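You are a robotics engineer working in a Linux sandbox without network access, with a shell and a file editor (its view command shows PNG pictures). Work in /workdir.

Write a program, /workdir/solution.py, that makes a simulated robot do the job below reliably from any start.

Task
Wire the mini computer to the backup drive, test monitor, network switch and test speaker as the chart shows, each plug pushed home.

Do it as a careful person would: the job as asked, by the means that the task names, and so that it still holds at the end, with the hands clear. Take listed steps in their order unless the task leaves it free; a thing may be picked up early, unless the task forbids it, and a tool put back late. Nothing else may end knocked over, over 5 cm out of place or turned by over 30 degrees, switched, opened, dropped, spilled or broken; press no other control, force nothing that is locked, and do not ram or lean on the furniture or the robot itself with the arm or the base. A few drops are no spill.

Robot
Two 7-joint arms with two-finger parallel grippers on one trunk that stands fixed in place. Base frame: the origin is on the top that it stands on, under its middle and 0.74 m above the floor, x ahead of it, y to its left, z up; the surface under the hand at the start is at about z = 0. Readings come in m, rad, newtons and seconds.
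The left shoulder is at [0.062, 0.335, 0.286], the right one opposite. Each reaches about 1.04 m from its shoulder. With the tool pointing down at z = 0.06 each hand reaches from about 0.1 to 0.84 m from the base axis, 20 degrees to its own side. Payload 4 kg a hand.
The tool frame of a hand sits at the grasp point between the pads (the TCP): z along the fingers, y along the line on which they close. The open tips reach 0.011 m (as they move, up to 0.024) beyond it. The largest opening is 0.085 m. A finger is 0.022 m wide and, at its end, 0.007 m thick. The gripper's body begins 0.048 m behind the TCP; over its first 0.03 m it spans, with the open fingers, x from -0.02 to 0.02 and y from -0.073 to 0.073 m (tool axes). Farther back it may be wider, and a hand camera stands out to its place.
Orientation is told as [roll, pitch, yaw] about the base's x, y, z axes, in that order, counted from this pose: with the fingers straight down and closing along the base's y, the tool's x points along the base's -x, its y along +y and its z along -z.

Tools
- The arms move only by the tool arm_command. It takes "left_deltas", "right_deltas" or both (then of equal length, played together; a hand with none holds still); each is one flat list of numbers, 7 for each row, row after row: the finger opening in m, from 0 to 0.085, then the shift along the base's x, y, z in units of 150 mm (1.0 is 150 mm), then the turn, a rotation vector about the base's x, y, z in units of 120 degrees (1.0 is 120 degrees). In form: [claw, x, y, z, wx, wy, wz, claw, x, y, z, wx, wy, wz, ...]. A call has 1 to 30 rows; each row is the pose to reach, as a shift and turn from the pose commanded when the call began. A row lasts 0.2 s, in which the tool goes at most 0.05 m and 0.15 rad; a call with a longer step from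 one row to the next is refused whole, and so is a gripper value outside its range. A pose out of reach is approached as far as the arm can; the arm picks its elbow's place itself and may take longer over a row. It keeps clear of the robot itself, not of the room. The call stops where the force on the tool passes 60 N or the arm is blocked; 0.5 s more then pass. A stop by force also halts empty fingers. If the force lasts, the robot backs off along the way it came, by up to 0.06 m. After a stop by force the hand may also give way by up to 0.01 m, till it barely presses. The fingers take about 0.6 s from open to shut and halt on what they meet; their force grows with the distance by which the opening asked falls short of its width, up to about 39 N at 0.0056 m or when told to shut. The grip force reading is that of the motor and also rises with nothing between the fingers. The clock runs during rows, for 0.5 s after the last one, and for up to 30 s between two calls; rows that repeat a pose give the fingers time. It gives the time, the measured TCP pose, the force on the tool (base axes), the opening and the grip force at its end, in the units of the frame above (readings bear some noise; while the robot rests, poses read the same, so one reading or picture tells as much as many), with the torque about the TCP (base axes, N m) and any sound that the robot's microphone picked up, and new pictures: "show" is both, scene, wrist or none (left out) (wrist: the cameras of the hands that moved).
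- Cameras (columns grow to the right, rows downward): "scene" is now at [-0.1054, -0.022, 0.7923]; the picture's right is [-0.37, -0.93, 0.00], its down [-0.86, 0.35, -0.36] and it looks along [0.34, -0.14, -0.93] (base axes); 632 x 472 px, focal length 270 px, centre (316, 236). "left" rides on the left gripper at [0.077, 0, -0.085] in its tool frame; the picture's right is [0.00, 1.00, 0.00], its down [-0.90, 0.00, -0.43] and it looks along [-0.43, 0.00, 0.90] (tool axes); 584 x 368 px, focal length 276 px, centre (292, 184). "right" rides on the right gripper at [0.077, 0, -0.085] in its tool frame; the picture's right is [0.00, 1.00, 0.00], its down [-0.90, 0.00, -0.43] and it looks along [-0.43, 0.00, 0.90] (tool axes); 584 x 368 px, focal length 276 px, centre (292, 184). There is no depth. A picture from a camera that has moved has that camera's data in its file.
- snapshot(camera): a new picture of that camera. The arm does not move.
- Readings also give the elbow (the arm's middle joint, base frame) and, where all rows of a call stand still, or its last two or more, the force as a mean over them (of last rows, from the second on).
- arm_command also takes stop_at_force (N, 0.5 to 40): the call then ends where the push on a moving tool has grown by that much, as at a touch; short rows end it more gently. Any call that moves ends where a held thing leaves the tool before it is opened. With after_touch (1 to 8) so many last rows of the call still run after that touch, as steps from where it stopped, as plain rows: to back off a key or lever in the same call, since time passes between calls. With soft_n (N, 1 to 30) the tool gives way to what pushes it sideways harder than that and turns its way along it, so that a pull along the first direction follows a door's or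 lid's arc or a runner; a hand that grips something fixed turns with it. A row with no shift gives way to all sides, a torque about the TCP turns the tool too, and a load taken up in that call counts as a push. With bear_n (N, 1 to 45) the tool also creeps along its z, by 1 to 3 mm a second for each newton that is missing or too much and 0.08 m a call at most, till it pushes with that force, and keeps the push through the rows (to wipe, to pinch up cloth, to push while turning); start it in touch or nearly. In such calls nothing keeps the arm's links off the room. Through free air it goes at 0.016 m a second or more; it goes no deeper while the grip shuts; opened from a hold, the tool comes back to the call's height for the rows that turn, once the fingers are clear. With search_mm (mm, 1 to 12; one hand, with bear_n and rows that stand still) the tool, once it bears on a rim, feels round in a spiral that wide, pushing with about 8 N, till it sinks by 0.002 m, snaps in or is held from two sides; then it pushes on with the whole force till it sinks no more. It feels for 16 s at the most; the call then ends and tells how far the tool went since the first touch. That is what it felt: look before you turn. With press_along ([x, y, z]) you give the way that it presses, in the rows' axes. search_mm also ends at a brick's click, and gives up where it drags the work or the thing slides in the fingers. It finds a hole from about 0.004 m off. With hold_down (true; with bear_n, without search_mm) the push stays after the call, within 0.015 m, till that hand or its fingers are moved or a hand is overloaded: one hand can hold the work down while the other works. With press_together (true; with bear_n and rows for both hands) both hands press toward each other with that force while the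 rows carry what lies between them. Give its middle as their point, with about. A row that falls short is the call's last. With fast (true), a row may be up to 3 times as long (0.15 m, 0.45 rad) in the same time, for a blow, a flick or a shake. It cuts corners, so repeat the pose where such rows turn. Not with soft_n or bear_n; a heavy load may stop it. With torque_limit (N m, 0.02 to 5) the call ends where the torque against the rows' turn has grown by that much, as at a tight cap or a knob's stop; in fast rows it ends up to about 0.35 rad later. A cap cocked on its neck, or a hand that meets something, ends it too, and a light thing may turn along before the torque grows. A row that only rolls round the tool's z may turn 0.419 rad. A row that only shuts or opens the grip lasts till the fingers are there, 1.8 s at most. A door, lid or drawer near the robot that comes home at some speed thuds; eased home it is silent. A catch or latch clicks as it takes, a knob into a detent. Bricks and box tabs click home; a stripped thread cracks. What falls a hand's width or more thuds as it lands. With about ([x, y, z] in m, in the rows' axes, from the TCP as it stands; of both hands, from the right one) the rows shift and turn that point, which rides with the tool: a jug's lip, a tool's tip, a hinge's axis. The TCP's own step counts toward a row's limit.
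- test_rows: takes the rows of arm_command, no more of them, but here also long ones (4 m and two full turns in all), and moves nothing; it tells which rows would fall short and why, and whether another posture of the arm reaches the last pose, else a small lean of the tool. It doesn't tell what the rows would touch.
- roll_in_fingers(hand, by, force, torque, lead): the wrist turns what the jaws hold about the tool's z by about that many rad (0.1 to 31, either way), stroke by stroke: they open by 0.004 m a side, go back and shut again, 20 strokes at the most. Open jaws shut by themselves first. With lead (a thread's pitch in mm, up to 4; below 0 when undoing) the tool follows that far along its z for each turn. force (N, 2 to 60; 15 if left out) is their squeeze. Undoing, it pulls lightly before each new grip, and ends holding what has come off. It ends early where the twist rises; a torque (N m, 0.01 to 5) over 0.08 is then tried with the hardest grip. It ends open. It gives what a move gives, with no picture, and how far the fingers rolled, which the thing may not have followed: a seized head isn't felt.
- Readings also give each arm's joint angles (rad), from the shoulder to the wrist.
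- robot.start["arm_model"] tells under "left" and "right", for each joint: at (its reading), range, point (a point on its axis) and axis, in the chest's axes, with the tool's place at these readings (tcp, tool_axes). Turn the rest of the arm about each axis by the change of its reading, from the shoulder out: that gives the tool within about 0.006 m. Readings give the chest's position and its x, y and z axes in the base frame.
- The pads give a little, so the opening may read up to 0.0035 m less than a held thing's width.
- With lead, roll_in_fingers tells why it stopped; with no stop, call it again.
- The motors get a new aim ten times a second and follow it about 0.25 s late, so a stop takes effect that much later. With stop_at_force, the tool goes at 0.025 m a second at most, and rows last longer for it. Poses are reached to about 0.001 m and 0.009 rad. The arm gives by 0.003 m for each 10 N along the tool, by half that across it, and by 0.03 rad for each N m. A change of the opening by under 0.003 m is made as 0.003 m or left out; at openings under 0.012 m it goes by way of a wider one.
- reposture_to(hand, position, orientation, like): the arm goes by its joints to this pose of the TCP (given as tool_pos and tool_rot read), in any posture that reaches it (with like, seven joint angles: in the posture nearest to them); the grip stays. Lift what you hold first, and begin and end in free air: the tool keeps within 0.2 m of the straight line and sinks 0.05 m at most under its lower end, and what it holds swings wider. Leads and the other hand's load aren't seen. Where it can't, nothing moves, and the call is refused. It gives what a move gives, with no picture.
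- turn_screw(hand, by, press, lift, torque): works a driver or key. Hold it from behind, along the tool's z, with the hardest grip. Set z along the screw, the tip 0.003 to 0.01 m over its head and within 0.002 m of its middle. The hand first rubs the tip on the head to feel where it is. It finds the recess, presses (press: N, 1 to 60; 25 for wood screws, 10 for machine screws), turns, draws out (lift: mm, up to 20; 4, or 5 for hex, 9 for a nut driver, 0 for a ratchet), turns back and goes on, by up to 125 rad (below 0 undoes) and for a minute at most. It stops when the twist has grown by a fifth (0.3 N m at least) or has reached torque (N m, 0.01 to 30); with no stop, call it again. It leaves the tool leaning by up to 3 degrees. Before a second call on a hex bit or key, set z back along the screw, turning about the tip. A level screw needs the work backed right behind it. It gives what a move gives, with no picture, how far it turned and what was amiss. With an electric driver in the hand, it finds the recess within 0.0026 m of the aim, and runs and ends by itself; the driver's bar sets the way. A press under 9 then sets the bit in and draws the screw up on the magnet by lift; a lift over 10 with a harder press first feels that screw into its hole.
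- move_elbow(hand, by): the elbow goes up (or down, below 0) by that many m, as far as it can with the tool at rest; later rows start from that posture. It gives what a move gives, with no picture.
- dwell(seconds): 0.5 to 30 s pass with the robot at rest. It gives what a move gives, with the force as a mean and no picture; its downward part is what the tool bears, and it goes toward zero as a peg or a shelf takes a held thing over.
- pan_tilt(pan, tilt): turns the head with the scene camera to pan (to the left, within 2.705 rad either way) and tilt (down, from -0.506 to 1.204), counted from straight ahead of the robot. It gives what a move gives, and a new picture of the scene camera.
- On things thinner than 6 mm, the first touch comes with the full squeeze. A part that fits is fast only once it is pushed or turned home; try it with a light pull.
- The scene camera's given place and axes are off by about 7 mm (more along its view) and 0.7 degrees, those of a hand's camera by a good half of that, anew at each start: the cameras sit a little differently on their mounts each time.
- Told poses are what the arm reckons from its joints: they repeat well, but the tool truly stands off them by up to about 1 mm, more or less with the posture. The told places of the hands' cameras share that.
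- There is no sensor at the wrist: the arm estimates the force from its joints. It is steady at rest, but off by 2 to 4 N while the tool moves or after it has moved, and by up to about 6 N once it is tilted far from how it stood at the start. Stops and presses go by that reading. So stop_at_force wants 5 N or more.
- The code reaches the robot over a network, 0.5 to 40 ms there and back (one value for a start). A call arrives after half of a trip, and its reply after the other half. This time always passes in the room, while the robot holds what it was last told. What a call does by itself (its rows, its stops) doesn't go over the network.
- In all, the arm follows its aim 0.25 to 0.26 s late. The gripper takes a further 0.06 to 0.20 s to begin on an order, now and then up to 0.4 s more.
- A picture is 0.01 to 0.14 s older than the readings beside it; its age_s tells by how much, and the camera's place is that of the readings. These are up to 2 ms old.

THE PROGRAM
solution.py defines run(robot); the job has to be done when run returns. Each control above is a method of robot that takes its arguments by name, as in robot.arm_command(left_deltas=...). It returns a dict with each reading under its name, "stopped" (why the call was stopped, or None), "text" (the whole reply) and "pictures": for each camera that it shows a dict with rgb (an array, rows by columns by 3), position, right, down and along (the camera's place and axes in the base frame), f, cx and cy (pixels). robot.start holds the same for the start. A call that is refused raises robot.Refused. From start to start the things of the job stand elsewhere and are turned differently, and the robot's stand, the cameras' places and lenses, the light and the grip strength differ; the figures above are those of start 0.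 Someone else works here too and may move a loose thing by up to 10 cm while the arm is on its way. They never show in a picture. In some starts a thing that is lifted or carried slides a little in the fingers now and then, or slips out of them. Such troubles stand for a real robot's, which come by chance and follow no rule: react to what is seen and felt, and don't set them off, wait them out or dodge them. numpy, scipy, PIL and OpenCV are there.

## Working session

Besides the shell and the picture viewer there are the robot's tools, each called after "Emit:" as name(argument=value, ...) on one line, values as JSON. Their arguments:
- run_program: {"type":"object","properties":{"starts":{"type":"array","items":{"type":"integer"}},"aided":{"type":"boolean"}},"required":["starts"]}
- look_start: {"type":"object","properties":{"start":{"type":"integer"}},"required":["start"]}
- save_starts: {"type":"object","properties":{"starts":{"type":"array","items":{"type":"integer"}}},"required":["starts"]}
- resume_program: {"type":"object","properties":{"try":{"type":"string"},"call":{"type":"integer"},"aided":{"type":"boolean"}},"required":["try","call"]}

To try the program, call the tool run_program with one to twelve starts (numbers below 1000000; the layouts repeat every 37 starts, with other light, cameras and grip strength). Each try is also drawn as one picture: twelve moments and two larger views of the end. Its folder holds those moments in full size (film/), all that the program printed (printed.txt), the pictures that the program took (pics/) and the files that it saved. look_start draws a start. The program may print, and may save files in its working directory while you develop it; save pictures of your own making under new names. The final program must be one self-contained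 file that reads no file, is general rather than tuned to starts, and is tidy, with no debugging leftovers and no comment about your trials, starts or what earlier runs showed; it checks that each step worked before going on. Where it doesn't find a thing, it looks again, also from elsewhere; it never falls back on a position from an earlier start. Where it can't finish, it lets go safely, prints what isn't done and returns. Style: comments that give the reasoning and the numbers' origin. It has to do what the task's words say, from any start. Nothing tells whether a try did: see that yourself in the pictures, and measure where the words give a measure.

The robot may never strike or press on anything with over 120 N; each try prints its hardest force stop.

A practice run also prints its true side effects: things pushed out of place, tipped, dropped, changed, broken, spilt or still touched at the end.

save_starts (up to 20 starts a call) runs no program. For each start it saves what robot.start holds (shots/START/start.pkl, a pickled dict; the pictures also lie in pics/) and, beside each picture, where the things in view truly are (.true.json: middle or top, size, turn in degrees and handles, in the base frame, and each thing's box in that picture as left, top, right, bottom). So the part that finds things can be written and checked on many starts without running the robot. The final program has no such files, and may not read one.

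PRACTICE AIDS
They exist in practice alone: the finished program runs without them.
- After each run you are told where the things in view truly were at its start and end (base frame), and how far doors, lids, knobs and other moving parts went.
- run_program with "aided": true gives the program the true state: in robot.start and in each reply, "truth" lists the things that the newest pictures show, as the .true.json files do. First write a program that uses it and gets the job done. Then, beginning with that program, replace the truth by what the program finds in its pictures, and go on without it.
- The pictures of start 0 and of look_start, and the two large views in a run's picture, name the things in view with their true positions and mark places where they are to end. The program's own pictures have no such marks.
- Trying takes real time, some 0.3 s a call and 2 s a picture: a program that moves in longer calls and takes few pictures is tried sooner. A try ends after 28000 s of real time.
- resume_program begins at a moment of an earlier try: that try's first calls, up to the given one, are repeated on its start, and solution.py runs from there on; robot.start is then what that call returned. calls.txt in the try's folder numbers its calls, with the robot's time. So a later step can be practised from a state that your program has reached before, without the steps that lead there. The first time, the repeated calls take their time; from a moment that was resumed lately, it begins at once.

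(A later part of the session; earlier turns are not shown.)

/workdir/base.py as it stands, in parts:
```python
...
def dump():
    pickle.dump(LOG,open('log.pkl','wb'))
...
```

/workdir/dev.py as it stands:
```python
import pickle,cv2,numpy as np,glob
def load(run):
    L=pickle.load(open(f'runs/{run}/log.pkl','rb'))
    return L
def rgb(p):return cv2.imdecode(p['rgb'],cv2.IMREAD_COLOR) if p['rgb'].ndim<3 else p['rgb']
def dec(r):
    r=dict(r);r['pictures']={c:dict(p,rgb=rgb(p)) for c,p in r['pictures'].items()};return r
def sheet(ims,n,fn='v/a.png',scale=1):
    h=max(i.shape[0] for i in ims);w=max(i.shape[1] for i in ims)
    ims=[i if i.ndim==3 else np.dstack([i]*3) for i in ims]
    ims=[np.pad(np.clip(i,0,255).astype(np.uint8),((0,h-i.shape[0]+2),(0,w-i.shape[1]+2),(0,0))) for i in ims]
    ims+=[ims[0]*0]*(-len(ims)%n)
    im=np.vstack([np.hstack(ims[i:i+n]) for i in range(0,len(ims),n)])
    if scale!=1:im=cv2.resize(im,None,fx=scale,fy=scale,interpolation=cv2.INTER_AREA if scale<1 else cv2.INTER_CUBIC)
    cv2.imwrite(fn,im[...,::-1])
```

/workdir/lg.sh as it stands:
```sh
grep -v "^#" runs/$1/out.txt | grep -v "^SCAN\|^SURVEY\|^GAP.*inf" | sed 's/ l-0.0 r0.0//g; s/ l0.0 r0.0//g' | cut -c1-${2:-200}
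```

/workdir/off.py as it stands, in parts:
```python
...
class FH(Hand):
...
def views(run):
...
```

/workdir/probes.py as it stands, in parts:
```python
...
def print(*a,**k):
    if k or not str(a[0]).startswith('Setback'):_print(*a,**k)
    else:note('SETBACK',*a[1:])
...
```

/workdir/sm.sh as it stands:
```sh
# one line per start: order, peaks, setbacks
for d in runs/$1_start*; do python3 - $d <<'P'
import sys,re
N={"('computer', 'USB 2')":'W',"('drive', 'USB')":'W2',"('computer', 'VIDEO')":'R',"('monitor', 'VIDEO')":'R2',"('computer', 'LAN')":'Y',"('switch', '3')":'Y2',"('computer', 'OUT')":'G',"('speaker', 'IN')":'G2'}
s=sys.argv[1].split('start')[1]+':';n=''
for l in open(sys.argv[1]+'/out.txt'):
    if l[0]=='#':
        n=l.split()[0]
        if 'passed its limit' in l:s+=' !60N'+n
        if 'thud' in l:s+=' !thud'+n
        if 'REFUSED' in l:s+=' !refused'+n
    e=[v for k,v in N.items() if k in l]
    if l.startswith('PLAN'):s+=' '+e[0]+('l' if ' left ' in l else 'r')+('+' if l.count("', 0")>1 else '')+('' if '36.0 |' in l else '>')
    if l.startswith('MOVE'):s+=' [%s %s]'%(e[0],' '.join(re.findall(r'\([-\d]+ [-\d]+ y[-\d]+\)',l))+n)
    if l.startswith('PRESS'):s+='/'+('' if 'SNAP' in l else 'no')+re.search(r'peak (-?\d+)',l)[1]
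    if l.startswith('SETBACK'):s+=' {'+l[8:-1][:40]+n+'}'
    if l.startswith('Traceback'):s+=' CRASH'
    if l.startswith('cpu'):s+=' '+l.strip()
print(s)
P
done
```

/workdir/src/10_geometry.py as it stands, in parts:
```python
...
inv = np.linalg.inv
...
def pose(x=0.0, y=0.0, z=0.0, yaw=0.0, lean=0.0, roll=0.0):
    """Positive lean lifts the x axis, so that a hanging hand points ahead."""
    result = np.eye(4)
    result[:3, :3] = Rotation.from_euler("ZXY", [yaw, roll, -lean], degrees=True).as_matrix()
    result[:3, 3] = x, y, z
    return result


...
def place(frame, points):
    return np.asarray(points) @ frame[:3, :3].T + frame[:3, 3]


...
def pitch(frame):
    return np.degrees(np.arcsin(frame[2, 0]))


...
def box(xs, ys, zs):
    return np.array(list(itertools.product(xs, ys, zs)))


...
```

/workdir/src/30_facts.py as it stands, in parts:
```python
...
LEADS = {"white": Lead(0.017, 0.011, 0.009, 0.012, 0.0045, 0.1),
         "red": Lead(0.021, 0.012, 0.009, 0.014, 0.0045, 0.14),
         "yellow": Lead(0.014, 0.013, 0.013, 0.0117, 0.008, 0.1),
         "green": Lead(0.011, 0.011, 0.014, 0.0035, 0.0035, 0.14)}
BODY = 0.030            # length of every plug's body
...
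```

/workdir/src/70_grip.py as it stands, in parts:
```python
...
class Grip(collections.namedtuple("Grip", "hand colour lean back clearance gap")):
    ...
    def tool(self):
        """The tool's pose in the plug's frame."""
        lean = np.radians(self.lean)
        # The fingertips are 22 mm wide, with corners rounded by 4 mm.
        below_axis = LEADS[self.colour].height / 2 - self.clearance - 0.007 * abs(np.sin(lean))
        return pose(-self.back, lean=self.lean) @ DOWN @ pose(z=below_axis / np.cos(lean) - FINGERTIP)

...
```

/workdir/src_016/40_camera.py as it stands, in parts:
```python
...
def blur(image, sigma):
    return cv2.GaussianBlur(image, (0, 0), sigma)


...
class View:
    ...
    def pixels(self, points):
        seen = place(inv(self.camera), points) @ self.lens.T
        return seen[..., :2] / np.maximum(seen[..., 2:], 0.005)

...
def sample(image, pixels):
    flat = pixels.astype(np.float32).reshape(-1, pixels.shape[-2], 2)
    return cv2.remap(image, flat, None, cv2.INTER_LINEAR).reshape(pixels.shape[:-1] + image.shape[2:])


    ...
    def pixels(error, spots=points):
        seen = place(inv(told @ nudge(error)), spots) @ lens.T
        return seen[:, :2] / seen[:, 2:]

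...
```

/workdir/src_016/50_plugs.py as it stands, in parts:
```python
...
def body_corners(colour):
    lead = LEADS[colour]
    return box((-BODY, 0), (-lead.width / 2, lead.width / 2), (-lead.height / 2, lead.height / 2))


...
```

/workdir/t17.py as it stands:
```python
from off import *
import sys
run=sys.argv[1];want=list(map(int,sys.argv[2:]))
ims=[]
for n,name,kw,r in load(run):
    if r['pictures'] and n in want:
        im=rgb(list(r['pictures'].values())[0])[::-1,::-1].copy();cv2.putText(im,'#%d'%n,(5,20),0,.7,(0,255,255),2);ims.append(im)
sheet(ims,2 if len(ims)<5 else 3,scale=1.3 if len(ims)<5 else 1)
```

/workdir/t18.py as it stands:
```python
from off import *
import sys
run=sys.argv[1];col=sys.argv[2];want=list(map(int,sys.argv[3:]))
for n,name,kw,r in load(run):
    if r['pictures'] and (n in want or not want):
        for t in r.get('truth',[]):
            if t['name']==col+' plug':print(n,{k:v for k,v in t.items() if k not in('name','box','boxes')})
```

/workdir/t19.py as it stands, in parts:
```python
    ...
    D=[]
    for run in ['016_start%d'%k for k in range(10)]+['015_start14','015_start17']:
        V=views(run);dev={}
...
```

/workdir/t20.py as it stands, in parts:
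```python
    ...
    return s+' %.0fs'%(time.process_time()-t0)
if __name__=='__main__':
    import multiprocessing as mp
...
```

Emit:
run_program(starts=[3,4,5,14], aided=true)

```text
start 3: the program ran to its end; ended at 1052 s after 468 calls; force stops 0; side effects: none; picture: runs/017_start3/film.png
truly, at the start (base frame, m): white usb lead middle [0.237, 0.156, 0.003]; white plug middle [0.265, 0.067, 0.006], turned -122.0 degrees; white plug middle [0.329, 0.169, 0.006], turned -122.0 degrees; red video lead middle [0.218, 0.199, 0.003]; red plug middle [0.329, 0.057, 0.006], turned -88.0 degrees; red plug middle [0.318, 0.369, 0.006], turned -88.0 degrees; yellow network lead middle [0.206, -0.167, 0.003]; yellow plug middle [0.25, -0.075, 0.007], turned -68.0 degrees; yellow plug middle [0.302, -0.204, 0.007], turned -68.0 degrees; green audio lead middle [0.181, -0.197, 0.003]; green plug middle [0.24, -0.004, 0.006], turned -73.0 degrees; green plug middle [0.337, -0.325, 0.006], turned -73.0 degrees; backup drive middle [0.444, 0.177, 0.055], turned -93.0 degrees; test speaker middle [0.457, -0.364, 0.075], turned -92.0 degrees; test monitor middle [0.458, 0.334, 0.101], turned -90.0 degrees; network switch middle [0.429, -0.223, 0.031], turned -90.0 degrees
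truly, at the end (base frame, m): white usb lead middle [0.317, 0.117, 0.032]; white plug middle [0.388, 0.058, 0.036], turned -90.0 degrees; white plug middle [0.388, 0.177, 0.036], turned -90.0 degrees; red video lead middle [0.285, 0.166, 0.015]; red plug middle [0.388, 0.018, 0.036], turned -90.0 degrees; red plug middle [0.388, 0.335, 0.036], turned -90.0 degrees; yellow network lead middle [0.317, -0.165, 0.03]; yellow plug middle [0.39, -0.092, 0.036], turned -89.0 degrees; yellow plug middle [0.391, -0.24, 0.036], turned -90.0 degrees; green audio lead middle [0.282, -0.195, 0.014]; green plug middle [0.391, -0.022, 0.036], turned -90.0 degrees; green plug middle [0.391, -0.366, 0.036], turned -89.0 degrees; test monitor middle [0.459, 0.335, 0.101], turned -90.0 degrees; backup drive middle [0.459, 0.177, 0.055], turned -90.0 degrees; security module middle [0.232, -0.709, 0.019], turned -90.0 degrees; coin cell middle [0.28, -0.759, 0.014], turned -90.0 degrees
All plugs are home.

start 4: the program ran to its end; ended at 1157 s after 609 calls; force stops 0; side effects: none; picture: runs/017_start4/film.png
truly, at the start (base frame, m): white usb lead middle [0.207, 0.018, 0.003]; white plug middle [0.267, -0.053, 0.006], turned -100.0 degrees; white plug middle [0.288, 0.065, 0.006], turned -100.0 degrees; red video lead middle [0.236, 0.135, 0.004]; red plug middle [0.347, -0.021, 0.006], turned -90.0 degrees; red plug middle [0.344, 0.292, 0.006], turned -90.0 degrees; yellow network lead middle [0.232, -0.174, 0.003]; yellow plug middle [0.332, -0.149, 0.007], turned -118.0 degrees; yellow plug middle [0.265, -0.272, 0.007], turned -118.0 degrees; green audio lead middle [0.163, -0.278, 0.003]; green plug middle [0.244, -0.093, 0.006], turned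 -80.0 degrees; green plug middle [0.302, -0.424, 0.006], turned -80.0 degrees; test speaker middle [0.435, -0.466, 0.075], turned -101.0 degrees; network switch middle [0.436, -0.319, 0.031], turned -80.0 degrees; backup drive middle [0.446, 0.074, 0.055], turned -86.0 degrees; mini computer middle [0.443, -0.108, 0.032], turned -89.0 degrees
truly, at the end (base frame, m): white usb lead middle [0.318, 0.014, 0.032]; white plug middle [0.388, -0.048, 0.036], turned -90.0 degrees; white plug middle [0.388, 0.075, 0.036], turned -90.0 degrees; red video lead middle [0.283, 0.074, 0.014]; red plug middle [0.388, -0.087, 0.035], turned -91.0 degrees; red plug middle [0.388, 0.234, 0.036], turned -90.0 degrees; yellow network lead middle [0.314, -0.262, 0.031]; yellow plug middle [0.39, -0.197, 0.036], turned -91.0 degrees; yellow plug middle [0.39, -0.328, 0.036], turned -91.0 degrees; green audio lead middle [0.281, -0.297, 0.014]; green plug middle [0.391, -0.127, 0.036], turned -90.0 degrees; green plug middle [0.39, -0.471, 0.036], turned -92.0 degrees; test monitor middle [0.459, 0.234, 0.101], turned -90.0 degrees; backup drive middle [0.459, 0.076, 0.055], turned -90.0 degrees; security module middle [0.232, -0.809, 0.019], turned -90.0 degrees; network card middle [0.267, -0.747, 0.04], turned -90.0 degrees
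All plugs are home.

start 5: the program ran to its end; ended at 983 s after 466 calls; force stops 0; side effects: none; picture: runs/017_start5/film.png
truly, at the start (base frame, m): white usb lead middle [0.235, 0.15, 0.004]; white plug middle [0.272, 0.066, 0.006], turned -116.0 degrees; white plug middle [0.327, 0.175, 0.006], turned -114.0 degrees; red video lead middle [0.238, 0.198, 0.004]; red plug middle [0.354, 0.048, 0.006], turned -87.0 degrees; red plug middle [0.336, 0.36, 0.006], turned -86.0 degrees; yellow network lead middle [0.249, -0.122, 0.004]; yellow plug middle [0.331, -0.054, 0.007], turned -95.0 degrees; yellow plug middle [0.319, -0.193, 0.007], turned -95.0 degrees; green audio lead middle [0.182, -0.234, 0.003]; green plug middle [0.26, -0.048, 0.006], turned -79.0 degrees; green plug middle [0.324, -0.378, 0.006], turned -79.0 degrees; backup drive middle [0.458, 0.181, 0.055], turned -90.0 degrees; network switch middle [0.449, -0.204, 0.031], turned -89.0 degrees; test speaker middle [0.448, -0.354, 0.075], turned -83.0 degrees; test monitor middle [0.458, 0.334, 0.101], turned -90.0 degrees
truly, at the end (base frame, m): white usb lead middle [0.317, 0.121, 0.029]; white plug middle [0.388, 0.061, 0.036], turned -91.0 degrees; white plug middle [0.388, 0.181, 0.036], turned -90.0 degrees; red video lead middle [0.298, 0.186, 0.022]; red plug middle [0.388, 0.021, 0.036], turned -90.0 degrees; red plug middle [0.388, 0.335, 0.035], turned -90.0 degrees; yellow network lead middle [0.313, -0.159, 0.031]; yellow plug middle [0.39, -0.089, 0.036], turned -90.0 degrees; yellow plug middle [0.39, -0.22, 0.036], turned -90.0 degrees; green audio lead middle [0.278, -0.184, 0.014]; green plug middle [0.391, -0.35, 0.036], turned -90.0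 degrees; test monitor middle [0.459, 0.334, 0.101], turned -90.0 degrees; backup drive middle [0.459, 0.181, 0.055], turned -90.0 degrees; security module middle [0.232, -0.709, 0.019], turned -90.0 degrees; coin cell middle [0.28, -0.759, 0.014], turned -90.0 degrees; flash module middle [0.28, -0.709, 0.024], turned -90.0 degrees
All plugs are home.

start 14: the program ran to its end; ended at 1757 s after 840 calls; force stops 0; side effects: none; picture: runs/017_start14/film.png
truly, at the start (base frame, m): white usb lead middle [0.255, -0.016, 0.003]; white plug middle [0.347, -0.03, 0.006], turned -59.0 degrees; white plug middle [0.284, 0.073, 0.006], turned -58.0 degrees; red video lead middle [0.209, 0.186, 0.004]; red plug middle [0.314, 0.03, 0.006], turned -89.0 degrees; red plug middle [0.321, 0.342, 0.006], turned -90.0 degrees; yellow network lead middle [0.205, -0.129, 0.003]; yellow plug middle [0.295, -0.079, 0.007], turned -103.0 degrees; yellow plug middle [0.262, -0.215, 0.007], turned -103.0 degrees; green audio lead middle [0.176, -0.188, 0.003]; green plug middle [0.267, -0.007, 0.006], turned -82.0 degrees; green plug middle [0.308, -0.34, 0.006], turned -82.0 degrees; backup drive middle [0.458, 0.181, 0.055], turned -90.0 degrees; test monitor middle [0.458, 0.334, 0.101], turned -90.0 degrees; network switch middle [0.436, -0.222, 0.031], turned -92.0 degrees; test speaker middle [0.456, -0.356, 0.075], turned -89.0 degrees
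truly, at the end (base frame, m): white usb lead middle [0.318, 0.118, 0.029]; white plug middle [0.388, 0.056, 0.036], turned -92.0 degrees; white plug middle [0.388, 0.182, 0.036], turned -90.0 degrees; red video lead middle [0.279, 0.175, 0.009]; red plug middle [0.382, 0.016, 0.031], turned -90.0 degrees; red plug middle [0.388, 0.335, 0.035], turned -90.0 degrees; yellow network lead middle [0.316, -0.167, 0.031]; yellow plug middle [0.39, -0.095, 0.036], turned -90.0 degrees; yellow plug middle [0.391, -0.239, 0.036], turned -90.0 degrees; green audio lead middle [0.279, -0.192, 0.014]; green plug middle [0.391, -0.024, 0.036], turned -90.0 degrees; green plug middle [0.391, -0.359, 0.036], turned -90.0 degrees; test monitor middle [0.459, 0.335, 0.101], turned -90.0 degrees; backup drive middle [0.459, 0.181, 0.055], turned -90.0 degrees; security module middle [0.232, -0.709, 0.019], turned -90.0 degrees; coin cell middle [0.28, -0.759, 0.014], turned -90.0 degrees
Not done: computer VIDEO
```

```bash
cd /workdir; sh sm.sh 017
```

```text
14: [R (325 30 y1) (250 116 y0)#71] Wl/20 Gl+/15 W2l+ {the left arm was stopped on its way#202} W2l+ {the left arm was stopped on its way#224} W2l+ {the left arm was stopped on its way#246} [W2 (277 134 y42) (375 122 y30)#258] {the left arm was stopped on its way#264} [W2 (277 134 y42) (350 242 y60)#276] Rl/no50 Rl/no24 Rl/no22 R2r/24 Yr/16 [W2 (349 186 y23) (350 222 y60)#468] Y2l+/15 G2l+/18 W2l+ {the plug has slid in the fingers#630} W2l+/16 Rl/no23 Rl/no23 Rl/no20 Rl/no20 Rl/no21 Rl/no23 cpu 112
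3: [R (340 58 y2) (225 39 y0)#71] Wl/21 W2l/15 Yl/18 Gl/13 Rl/21 R2r/20 Y2l+/19 G2l/12 cpu 71
4: Yl+/18 Gl/39 [R (357 -20 y-0) (250 -86 y0)#175] Wl/19 W2l/16 Rl/no27/no24/no27/no26/no49 Rl/48 R2l/19 Y2l+/16 G2r+/23 cpu 71
5: [R (366 49 y4) (350 21 y0)#75] Wl/22 W2l/20 Rl/21 R2r/20 Yr/12 Y2l/19 Gl/17 G2l/15 cpu 73
```

```bash
cd /workdir && sh lg.sh 017_start14 330 | awk '/PLAN \(.computer., .VIDEO/{c++} c>=1 && c<=3' | head -32; grep -n "PIC\|^PLAN\|^MOVE\|SETBACK" runs/017_start14/out.txt | awk -F'[: ]' '{printf "%s ",($2=="PLAN"||$2=="MOVE"?"\n"$2:$2)}' | head -11
```

```text
PLAN ('computer', 'VIDEO') left ((0, 0.02, 0.001, 0.007), '(244 129 y16)', '(398.8 16.4 36.0 | y0.1)', 0) cpu 73
HELD (0.1 0.0 0.7 | y-0.0) true (0.0 -1.0 0.0 | y-0.3 l0.0 r-0.2)
CARRIED true (-0.2 -0.1 -2.4 | y-0.1 l0.2 r-0.2)
SHIFT -2.7
PRESS [0.  0.7] NO peak 50 [ 6.4 -0.3 -6. ] [-50.  -1.   1.] -8.9:-0 -8.9:3 -8.8:8 -8.8:10 -8.6:11 -8.5:14 -6.3:14 -6.2:17 -6.3:21 -6.3:24 -6.2:25 -6.3:28 -6.2:32 -6.1:34 -6.2:38 -6.1:40 -5.9:41 -5.7:44 -5.2:46 -3.9:47 -2.5:47 -1.0:47 1.8:47 2.7:48 5.4:48 6.4:50
GAP ('computer', 'VIDEO') 8.75 true (-5.9 -0.7 -6.0 | y-2.2)
PLAN ('computer', 'VIDEO') left ((5, 0.02, -0.003, 0.007), '(390 16 y0)', '(398.4 16.3 36.0 | y0.2)', 0) cpu 75
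HELD (-0.2 0.0 0.1 | y-0.0 l-0.1 r0.0) true (2.9 -0.3 -6.0 | y-0.3 l0.0 r-0.1)
PRESS [0 0] NO peak 24 [-8.3 -0.2 -0.1] [-24.  -0.   2.] -8.6:3 -8.4:7 -8.4:11 -8.3:13 -8.3:14 -8.4:17 -8.3:21 -8.3:24
GAP ('computer', 'VIDEO') 8.75 true (-6.2 -0.6 -6.0 | y-0.1)
PLAN ('computer', 'VIDEO') left ((5, 0.02, -0.003, 0.007), '(390 17 y0)', '(398.7 16.6 36.0 | y0.1)', 0) cpu 76
HELD (0.8 0.0 0.0 | y-0.0 l-0.2 r0.0) true (2.5 -0.6 -6.0 | y-0.1 l-0.0 r0.1)
PRESS [0 0] NO peak 22 [-8.5 -0.   0.1] [-22.  -0.   3.] -8.8:2 -8.5:5 -8.4:8 -8.4:12 -8.4:16 -8.5:18 -8.5:20 -8.5:22
PLAN ('monitor', 'VIDEO') right ((15, 0.02, 0.001, 0.007), '(332 343 y5)', '(399.1 334.3 36.0 | y0.3)', 0) cpu 79
HELD (0.3 0.0 -0.0 | y-0.0 l0.2 r0.0) true (-0.5 1.0 -0.0 | y-0.2 l0.0 r-0.1)
CARRIED true (-1.3 1.1 -2.2 | y0.5 l0.1 r-0.1)
SHIFT -3.7
PRESS [0.  0.7] SNAP peak 24 [-2.7 -0.   1.1] [-24.  -2.   1.] -10.6:2 -10.4:4 -10.4:5 -10.1:8 -9.4:10 -9.4:11 -9.1:13 -9.1:16 -8.9:17 -7.5:17 -7.5:20 -7.4:22 -7.2:23 -2.7:20 -2.7:24
PLAN ('computer', 'LAN') right ((5, 0.02, 0.001, 0.007), '(303 -80 y-13)', '(399.7 -94.7 36.0 | y0.3)', 0) cpu 81
HELD (0.2 0.0 -0.3 | y-0.0) true (-0.3 0.4 0.5 | y0.8 l0.0 r0.2)
CARRIED true (-0.4 -0.0 -0.1 | y0.6 l0.2 r-0.1)
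SHIFT -0.5
PRESS [0.  0.7] SNAP peak 16 [ 0.6 -0.5  0.2] [-16.   1.   2.] -13.0:-0 -11.0:0 -9.8:3 -9.1:4 -7.8:5 -5.8:5 -5.8:7 -4.9:9 -4.8:13 -3.5:13 -0.9:13 0.6:16
MOVE ('drive', 'USB') 3.9 right (30, 0.024, 0.001, 0.007) (349 186 y23) (350 222 y60)
HELD (-0.0 0.0 -1.0 | y-0.0) true (0.3 0.3 0.5 | y-1.1 l-0.0 r0.1)
PLAN ('switch', '3') left ((10, 0.015, 0.001, 0.007), '(279 -248 y-43)', '(350.0 -238.0 6.5 | y-0.0)', 0) ((5, 0.02, 0.001, 0.007), '(350 -238 y0)', '(398.7 -238.0 36.0 | y-0.2)', 0) cpu 86
HELD (0.2 0.0 -0.2 | y-0.0 l0.2 r0.0) true (0.7 0.1 0.5 | y-0.8 l0.0 r-0.1)
SHIFT -2.5
HELD (0.2 0.0 -0.3 | y-0.0 l0.1 r0.0) true (-1.0 -0.1 0.5 | y0.2 l0.0 r0.1)
CARRIED true (-0.1 -0.1 -0.3 | y0.2 l0.0 r0.1)
SHIFT -1.0
PRESS [0.  0.7] SNAP peak 15 [ 1.  -0.1  0.2] [-15.   1.  -0.] -13.0:-1 -11.1:-0 -9.8:2 -9.3:4 -8.1:4 -6.3:5 -5.3:6 -5.2:7 -4.4:10 -4.3:11 -3.0:11 -1.0:12 1.0:12 1.0:15
#4 #5 #10 #11 #16 #20 #25 #29 #32 #36 #43 #47 #51 #55 #59 #63 #67 #71 
MOVE #75 #86 #90 #94 #98 
PLAN #102 #106 #124 #128 #132 #136 #140 
PLAN #144 #151 #154 #173 #177 #181 #185 #192 #196 
PLAN #200 SETBACK #206 #210 #214 #218 
PLAN #222 SETBACK #228 #232 #236 #240 
PLAN #244 SETBACK #250 #254 #258 
MOVE #262 SETBACK #268 #272 #276 
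MOVE #280 #291 #295 #299 #303 
PLAN #307 #311 #344 
PLAN #348 #366 
```

```bash
cd /workdir && python3 - <<'E'
from off import *
for run in ['016_start%d'%k for k in range(10)]+['017_start%d'%k for k in (3,4,5,14)]:
    s=run
    L=load(run);last=None
    for n,name,kw,r in L:
        if r.get('tag')=='grip':last=(n,r)
        if r.get('tag')=='carried':
            h=FH(r);P=h.at@r['held']
            if P[2,3]<.02:continue
            T=[t for t in r['truth'] if t['name']==r['colour']+' plug']
            if not T:continue
            t=min(T,key=lambda t:np.linalg.norm(t['centre']-P[:3,3]))
            d=place(inv(P),t['centre'])*1000+[15-LEADS[r['colour']].tip*500,0,0]
            if abs(d[2])>1.3 or abs(t['tilt']-90)>1:s+=' | #%d %s x%.1f z%.1f tilt%d'%(n,r['colour'][0],d[0],d[2],t['tilt'])
    print(s)
E
python3 t18.py 017_start14 red 75 86 98 177 196 307 311 344 | grep -v "0.34[0-9], \|0.33[0-9], 0.006"| cut -c1-140; python3 t17.py 017_start14 71 90 128 177 196 200 307 311 344
```

```text
016_start0 | #407 g x6.5 z1.4 tilt90
016_start1 | #328 g x-1.9 z0.7 tilt87
016_start2
016_start3
016_start4
016_start5 | #281 y x0.2 z-0.4 tilt94 | #384 y x-1.7 z0.0 tilt93 | #560 w x0.2 z1.0 tilt86 | #992 g x-1.4 z0.3 tilt94
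016_start6
016_start7 | #121 w x-0.7 z-0.9 tilt92 | #149 r x-1.9 z-0.1 tilt92 | #277 y x-0.9 z0.3 tilt93
016_start8
016_start9
017_start3
017_start4 | #138 g x0.8 z0.2 tilt94 | #293 r x1.0 z-0.4 tilt102
017_start5 | #110 w x-1.4 z0.2 tilt87 | #252 r x-0.1 z0.3 tilt94
017_start14 | #106 w x0.5 z-0.2 tilt94 | #311 r x-0.2 z-2.5 tilt109 | #414 r x-1.3 z-2.2 tilt93 | #652 w x7.4 z0.1 tilt94
75 {'centre': [0.314, 0.03, 0.006], 'size': [0.021, 0.012, 0.039], 'yaw': -89.0, 'tilt': 88, 'foot_top_z': [0.0, 0.013]}
86 {'centre': [0.239, 0.115, 0.006], 'size': [0.021, 0.012, 0.039], 'yaw': -85.0, 'tilt': 90, 'foot_top_z': [0.0, 0.012]}
98 {'centre': [0.239, 0.115, 0.006], 'size': [0.021, 0.012, 0.039], 'yaw': -85.0, 'tilt': 90, 'foot_top_z': [0.0, 0.012]}
177 {'centre': [0.239, 0.116, 0.006], 'size': [0.021, 0.012, 0.039], 'yaw': -85.0, 'tilt': 90, 'foot_top_z': [0.0, 0.012]}
196 {'centre': [0.239, 0.116, 0.006], 'size': [0.021, 0.012, 0.039], 'yaw': -85.0, 'tilt': 90, 'foot_top_z': [0.0, 0.012]}
307 {'centre': [0.234, 0.126, 0.006], 'size': [0.021, 0.012, 0.039], 'yaw': -75.0, 'tilt': 90, 'foot_top_z': [0.0, 0.012]}
311 {'centre': [0.364, 0.016, 0.033], 'size': [0.021, 0.012, 0.039], 'yaw': -90.0, 'tilt': 109, 'foot_top_z': [0.021, 0.046]}
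344 {'centre': [0.382, 0.016, 0.03], 'size': [0.021, 0.012, 0.039], 'yaw': -92.0, 'tilt': 109, 'foot_top_z': [0.017, 0.042]}
```

View /workdir/v/a.png

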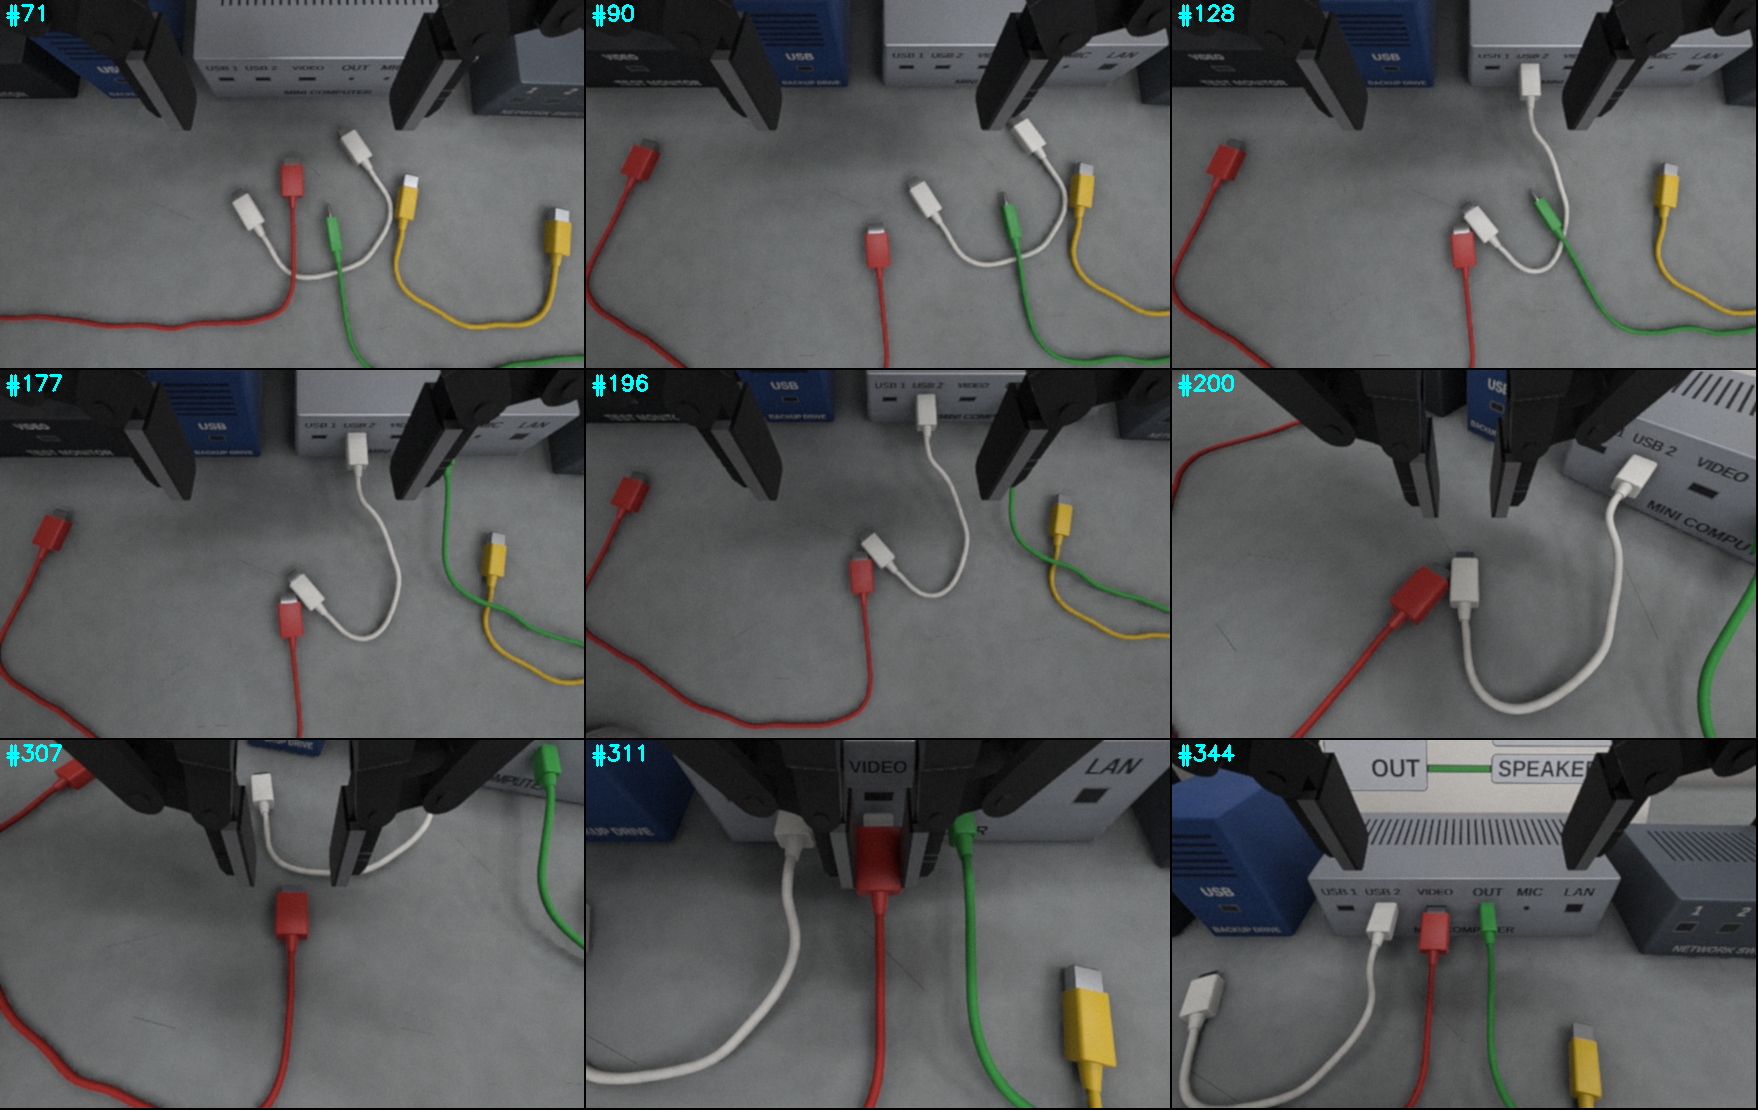

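```bash
cd /workdir; cat > t21.py <<'E'
from off import *
import pickle,os,sys
def collect(runs):
    D=[]
    for run in runs:
        for n,tag,v,r in views(run):
            if tag!='carried':continue
            P=v.tool@r['held'];T=[t for t in r['truth'] if t['name']==r['colour']+' plug']
            if not T:continue
            t=min(T,key=lambda t:np.linalg.norm(t['centre']-P[:3,3]))
            true=pose(*t['centre'],yaw=t['yaw']+90,lean=t['tilt']-90)@pose(.015-LEADS[r['colour']].tip/2)
            v.rgb=v.rgb.astype(np.uint8);v.grey=None;v.free=v.free.astype(np.uint8)
            D.append(dict(run=run,n=n,view=v,held=r['held'],colour=r['colour'],true=true))
    return D
if not os.path.exists('helds.pkl'):
    pickle.dump(collect(['016_start%d'%k for k in range(10)]+['015_start14','015_start17']+['017_start%d'%k for k in (3,4,5,14)]),open('helds.pkl','wb'))
D=pickle.load(open('helds.pkl','rb'))
for d in D:v=d['view'];v.rgb=v.rgb.astype(np.float32);v.grey=v.rgb.mean(2);v.free=v.free.astype(np.float32)
if __name__=='__main__':
    ims=[]
    for c in LEADS:
        S=sorted([d for d in D if d['colour']==c],key=lambda d:-abs(pitch(d['true'])))
        for d in S[:3]+S[-1:]+S[-9:-8]+S[-17:-16]:
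            v=d['view'];u0,v0=v.pixels(place(v.tool@d['held'],[-.015,0,0])).astype(int)
            im=cv2.resize(v.rgb[v0-62:v0+58,u0-36:u0+36],None,fx=3,fy=3,interpolation=cv2.INTER_CUBIC)
            im=np.clip(im*(220/np.percentile(im,99.5)),0,255).astype(np.uint8)
            for p in v.pixels(place(d['true'],body_corners(c))):cv2.circle(im,tuple(((p-[u0-36,v0-62]+.5)*3).astype(int).tolist()),2,(0,255,255),-1)
            im=im[::-1,::-1].copy();cv2.putText(im,'%.0f'%pitch(d['true']),(5,20),0,.7,(0,255,255),2);ims.append(im)
    sheet(ims,8,scale=1)
E
python3 t21.py
```

```text
(no output)
```

View /workdir/v/a.png

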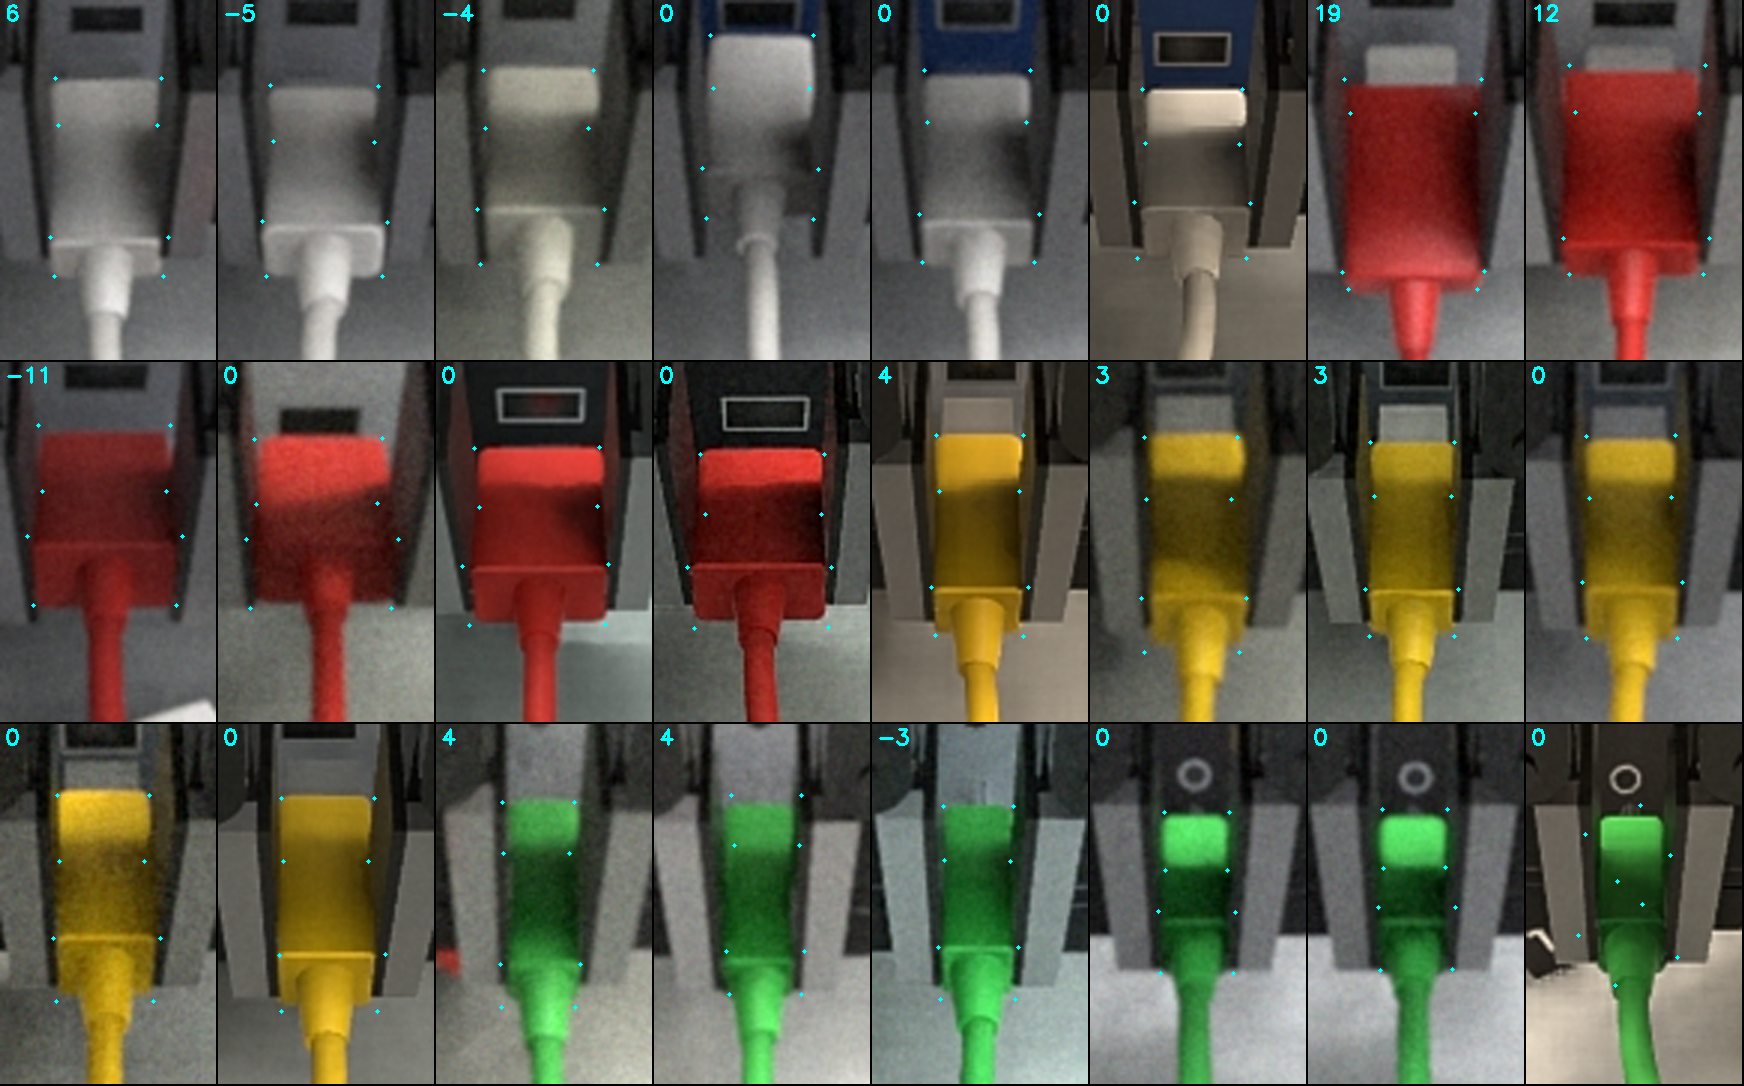

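```bash
cd /workdir && cat > t22.py <<'E'
from t21 import *
def held_fit(view, colour, held, pivot, off=(-0.0007,0,0),sig=4):
    lead = LEADS[colour]
    slope = np.gradient(np.log(blur(view.rgb, 0.7) + 10), axis=0)
    change, glint = np.linalg.norm(slope, axis=2), -np.gradient(slope.mean(2), axis=0)
    shifts, leans = np.arange(-0.02, 0.014, 0.00025), np.arange(-24, 24.1, 0.5)
    turns = np.array([pose(pivot, lean=lean) @ pose(-pivot) for lean in leans])
    def along_edge(image, x, side, across):
        edge = box([x], np.multiply(across, lead.width), [side * lead.height / 2])
        points = np.array([place(turn, edge) for turn in turns])[:, None] + np.outer(shifts, [1, 0, 0])[:, None]
        strength = np.clip(sample(image, view.pixels(place(view.tool @ held, points))).mean(2), 0, None)
        return ndimage.gaussian_filter1d(strength, sig, axis=1)
    middle = np.linspace(-0.3, 0.3, 7)
    match = np.cbrt(along_edge(change, off[0], 1, middle) * along_edge(glint, -BODY+off[1], 1, middle)
                    * along_edge(change, -BODY+off[2], -1, [-0.42, -0.38, -0.34, 0.34, 0.38, 0.42]))
    i,j=np.unravel_index(match.argmax(),match.shape)
    return held@pose(shifts[j])@turns[i],match.max()
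if __name__=='__main__':
  for sig in (4,2.5):
    for c in LEADS:
        R=[]
        for d in D:
            if d['colour']!=c:continue
            v=d['view'];back=(inv(d['held']))[0,3]
            h,m=held_fit(v,c,d['held'],-.02,sig=sig);P=v.tool@h;e=inv(P)@d['true']
            R.append((pitch(d['true']),pitch(P)-pitch(d['true']),*(e[[0,2],3]*1000),m))
        R=np.array(R);print(sig,c,len(R),'med',np.median(R,0)[1:].round(2),'sd',R.std(0)[1:].round(2),'minmatch',R[:,4].min().round(3))
        print('   err',*np.sort(R[:,1]).round(0).astype(int)); print('   tilted',[tuple(r[:4].round(1).tolist()) for r in R if abs(r[0])>2.5])
E
python3 t22.py
```

```text
4 white 34 med [ 2.91 -0.36 -0.96  0.09] sd [7.19 3.52 1.17 0.02] minmatch 0.062
   err -21 -21 2 2 2 2 2 2 2 2 2 3 3 3 3 3 3 3 3 3 3 3 3 3 3 3 3 3 3 3 4 4 4 28
   tilted [(-4.0, 27.9, -8.7, -4.7), (6.0, 1.7, 1.3, -2.5), (-5.0, 4.4, -1.9, 0.6), (-3.0, 3.5, -1.6, -0.5), (4.0, 2.4, 0.9, -1.8), (4.0, 2.5, 0.6, -1.5)]
4 red 32 med [ 2.5  -0.36 -0.88  0.11] sd [2.47 1.42 1.3  0.04] minmatch 0.069
   err -9 -1 -1 1 1 2 2 2 2 2 2 2 2 2 2 2 3 3 3 3 3 3 3 3 4 4 4 4 4 4 4 7
   tilted [(-10.0, 3.1, -4.5, 3.0), (-11.0, 2.5, -3.6, 2.7), (12.0, -0.9, 2.4, -2.6), (4.0, 4.4, 0.8, -2.0), (19.0, -8.7, 3.3, -3.3), (3.0, 2.9, 1.6, -3.9)]
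4 yellow 32 med [ 2.39 -0.31 -0.86  0.11] sd [6.66 4.12 1.07 0.02] minmatch 0.071
   err -23 -22 -1 1 1 1 1 2 2 2 2 2 2 2 2 2 2 2 3 3 3 3 3 3 3 3 3 3 3 4 12 12
   tilted [(4.0, 1.9, 0.6, -1.9), (3.0, 2.0, -0.7, -1.2), (3.0, 2.0, 0.1, -1.0)]
4 green 33 med [ 2.33 -0.67 -0.7   0.08] sd [6.09 3.81 1.09 0.06] minmatch 0.054
   err -17 -17 -16 0 1 1 2 2 2 2 2 2 2 2 2 2 2 2 2 2 2 3 3 3 3 3 3 3 3 3 3 9 12
   tilted [(-3.0, 2.0, -1.6, 0.6), (4.0, 1.9, -0.4, -1.2), (-3.0, 2.0, -0.8, 0.1), (4.0, 0.4, 1.8, -0.9)]
2.5 white 34 med [ 3.   -0.31 -1.04  0.12] sd [4.26 1.69 0.86 0.03] minmatch 0.074
   err 2 2 2 2 2 2 2 2 3 3 3 3 3 3 3 3 3 3 3 3 3 3 3 3 3 3 3 3 3 4 4 4 4 28
   tilted [(-4.0, 27.9, -8.7, -4.7), (6.0, 1.7, 1.3, -2.5), (-5.0, 3.9, -1.9, 0.7), (-3.0, 3.5, -1.6, -0.5), (4.0, 2.4, 0.9, -1.8), (4.0, 2.5, 0.6, -1.5)]
2.5 red 32 med [ 2.59 -0.36 -0.95  0.14] sd [3.07 1.49 1.41 0.05] minmatch 0.079
   err -9 -1 -1 1 1 2 2 2 2 2 2 2 2 2 3 3 3 3 3 3 3 3 4 4 4 4 4 4 4 5 8 12
   tilted [(-10.0, 2.6, -4.5, 3.1), (-11.0, 2.5, -3.6, 2.7), (12.0, -0.9, 2.4, -2.6), (4.0, 5.4, 0.5, -2.3), (19.0, -8.7, 3.3, -3.3), (3.0, 2.9, 1.6, -3.9)]
2.5 yellow 32 med [ 2.66 -0.28 -1.    0.13] sd [4.99 2.94 0.97 0.03] minmatch 0.084
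   err -22 0 1 1 2 2 2 2 2 2 2 2 2 2 3 3 3 3 3 3 3 3 3 3 3 3 3 3 4 4 12 12
   tilted [(4.0, 2.9, 0.3, -2.3), (3.0, 2.0, -0.7, -1.2), (3.0, 2.0, 0.1, -1.0)]
2.5 green 33 med [ 2.44 -0.69 -0.84  0.1 ] sd [6.5  3.7  1.27 0.07] minmatch 0.063
   err -17 -17 -16 1 1 1 2 2 2 2 2 2 2 2 2 2 2 3 3 3 3 3 3 3 3 3 3 3 4 4 11 12 12
   tilted [(-3.0, 2.0, -1.6, 0.6), (4.0, 1.9, -0.4, -1.2), (-3.0, 2.0, -0.8, 0.1), (4.0, 0.9, 1.8, -1.1)]
```

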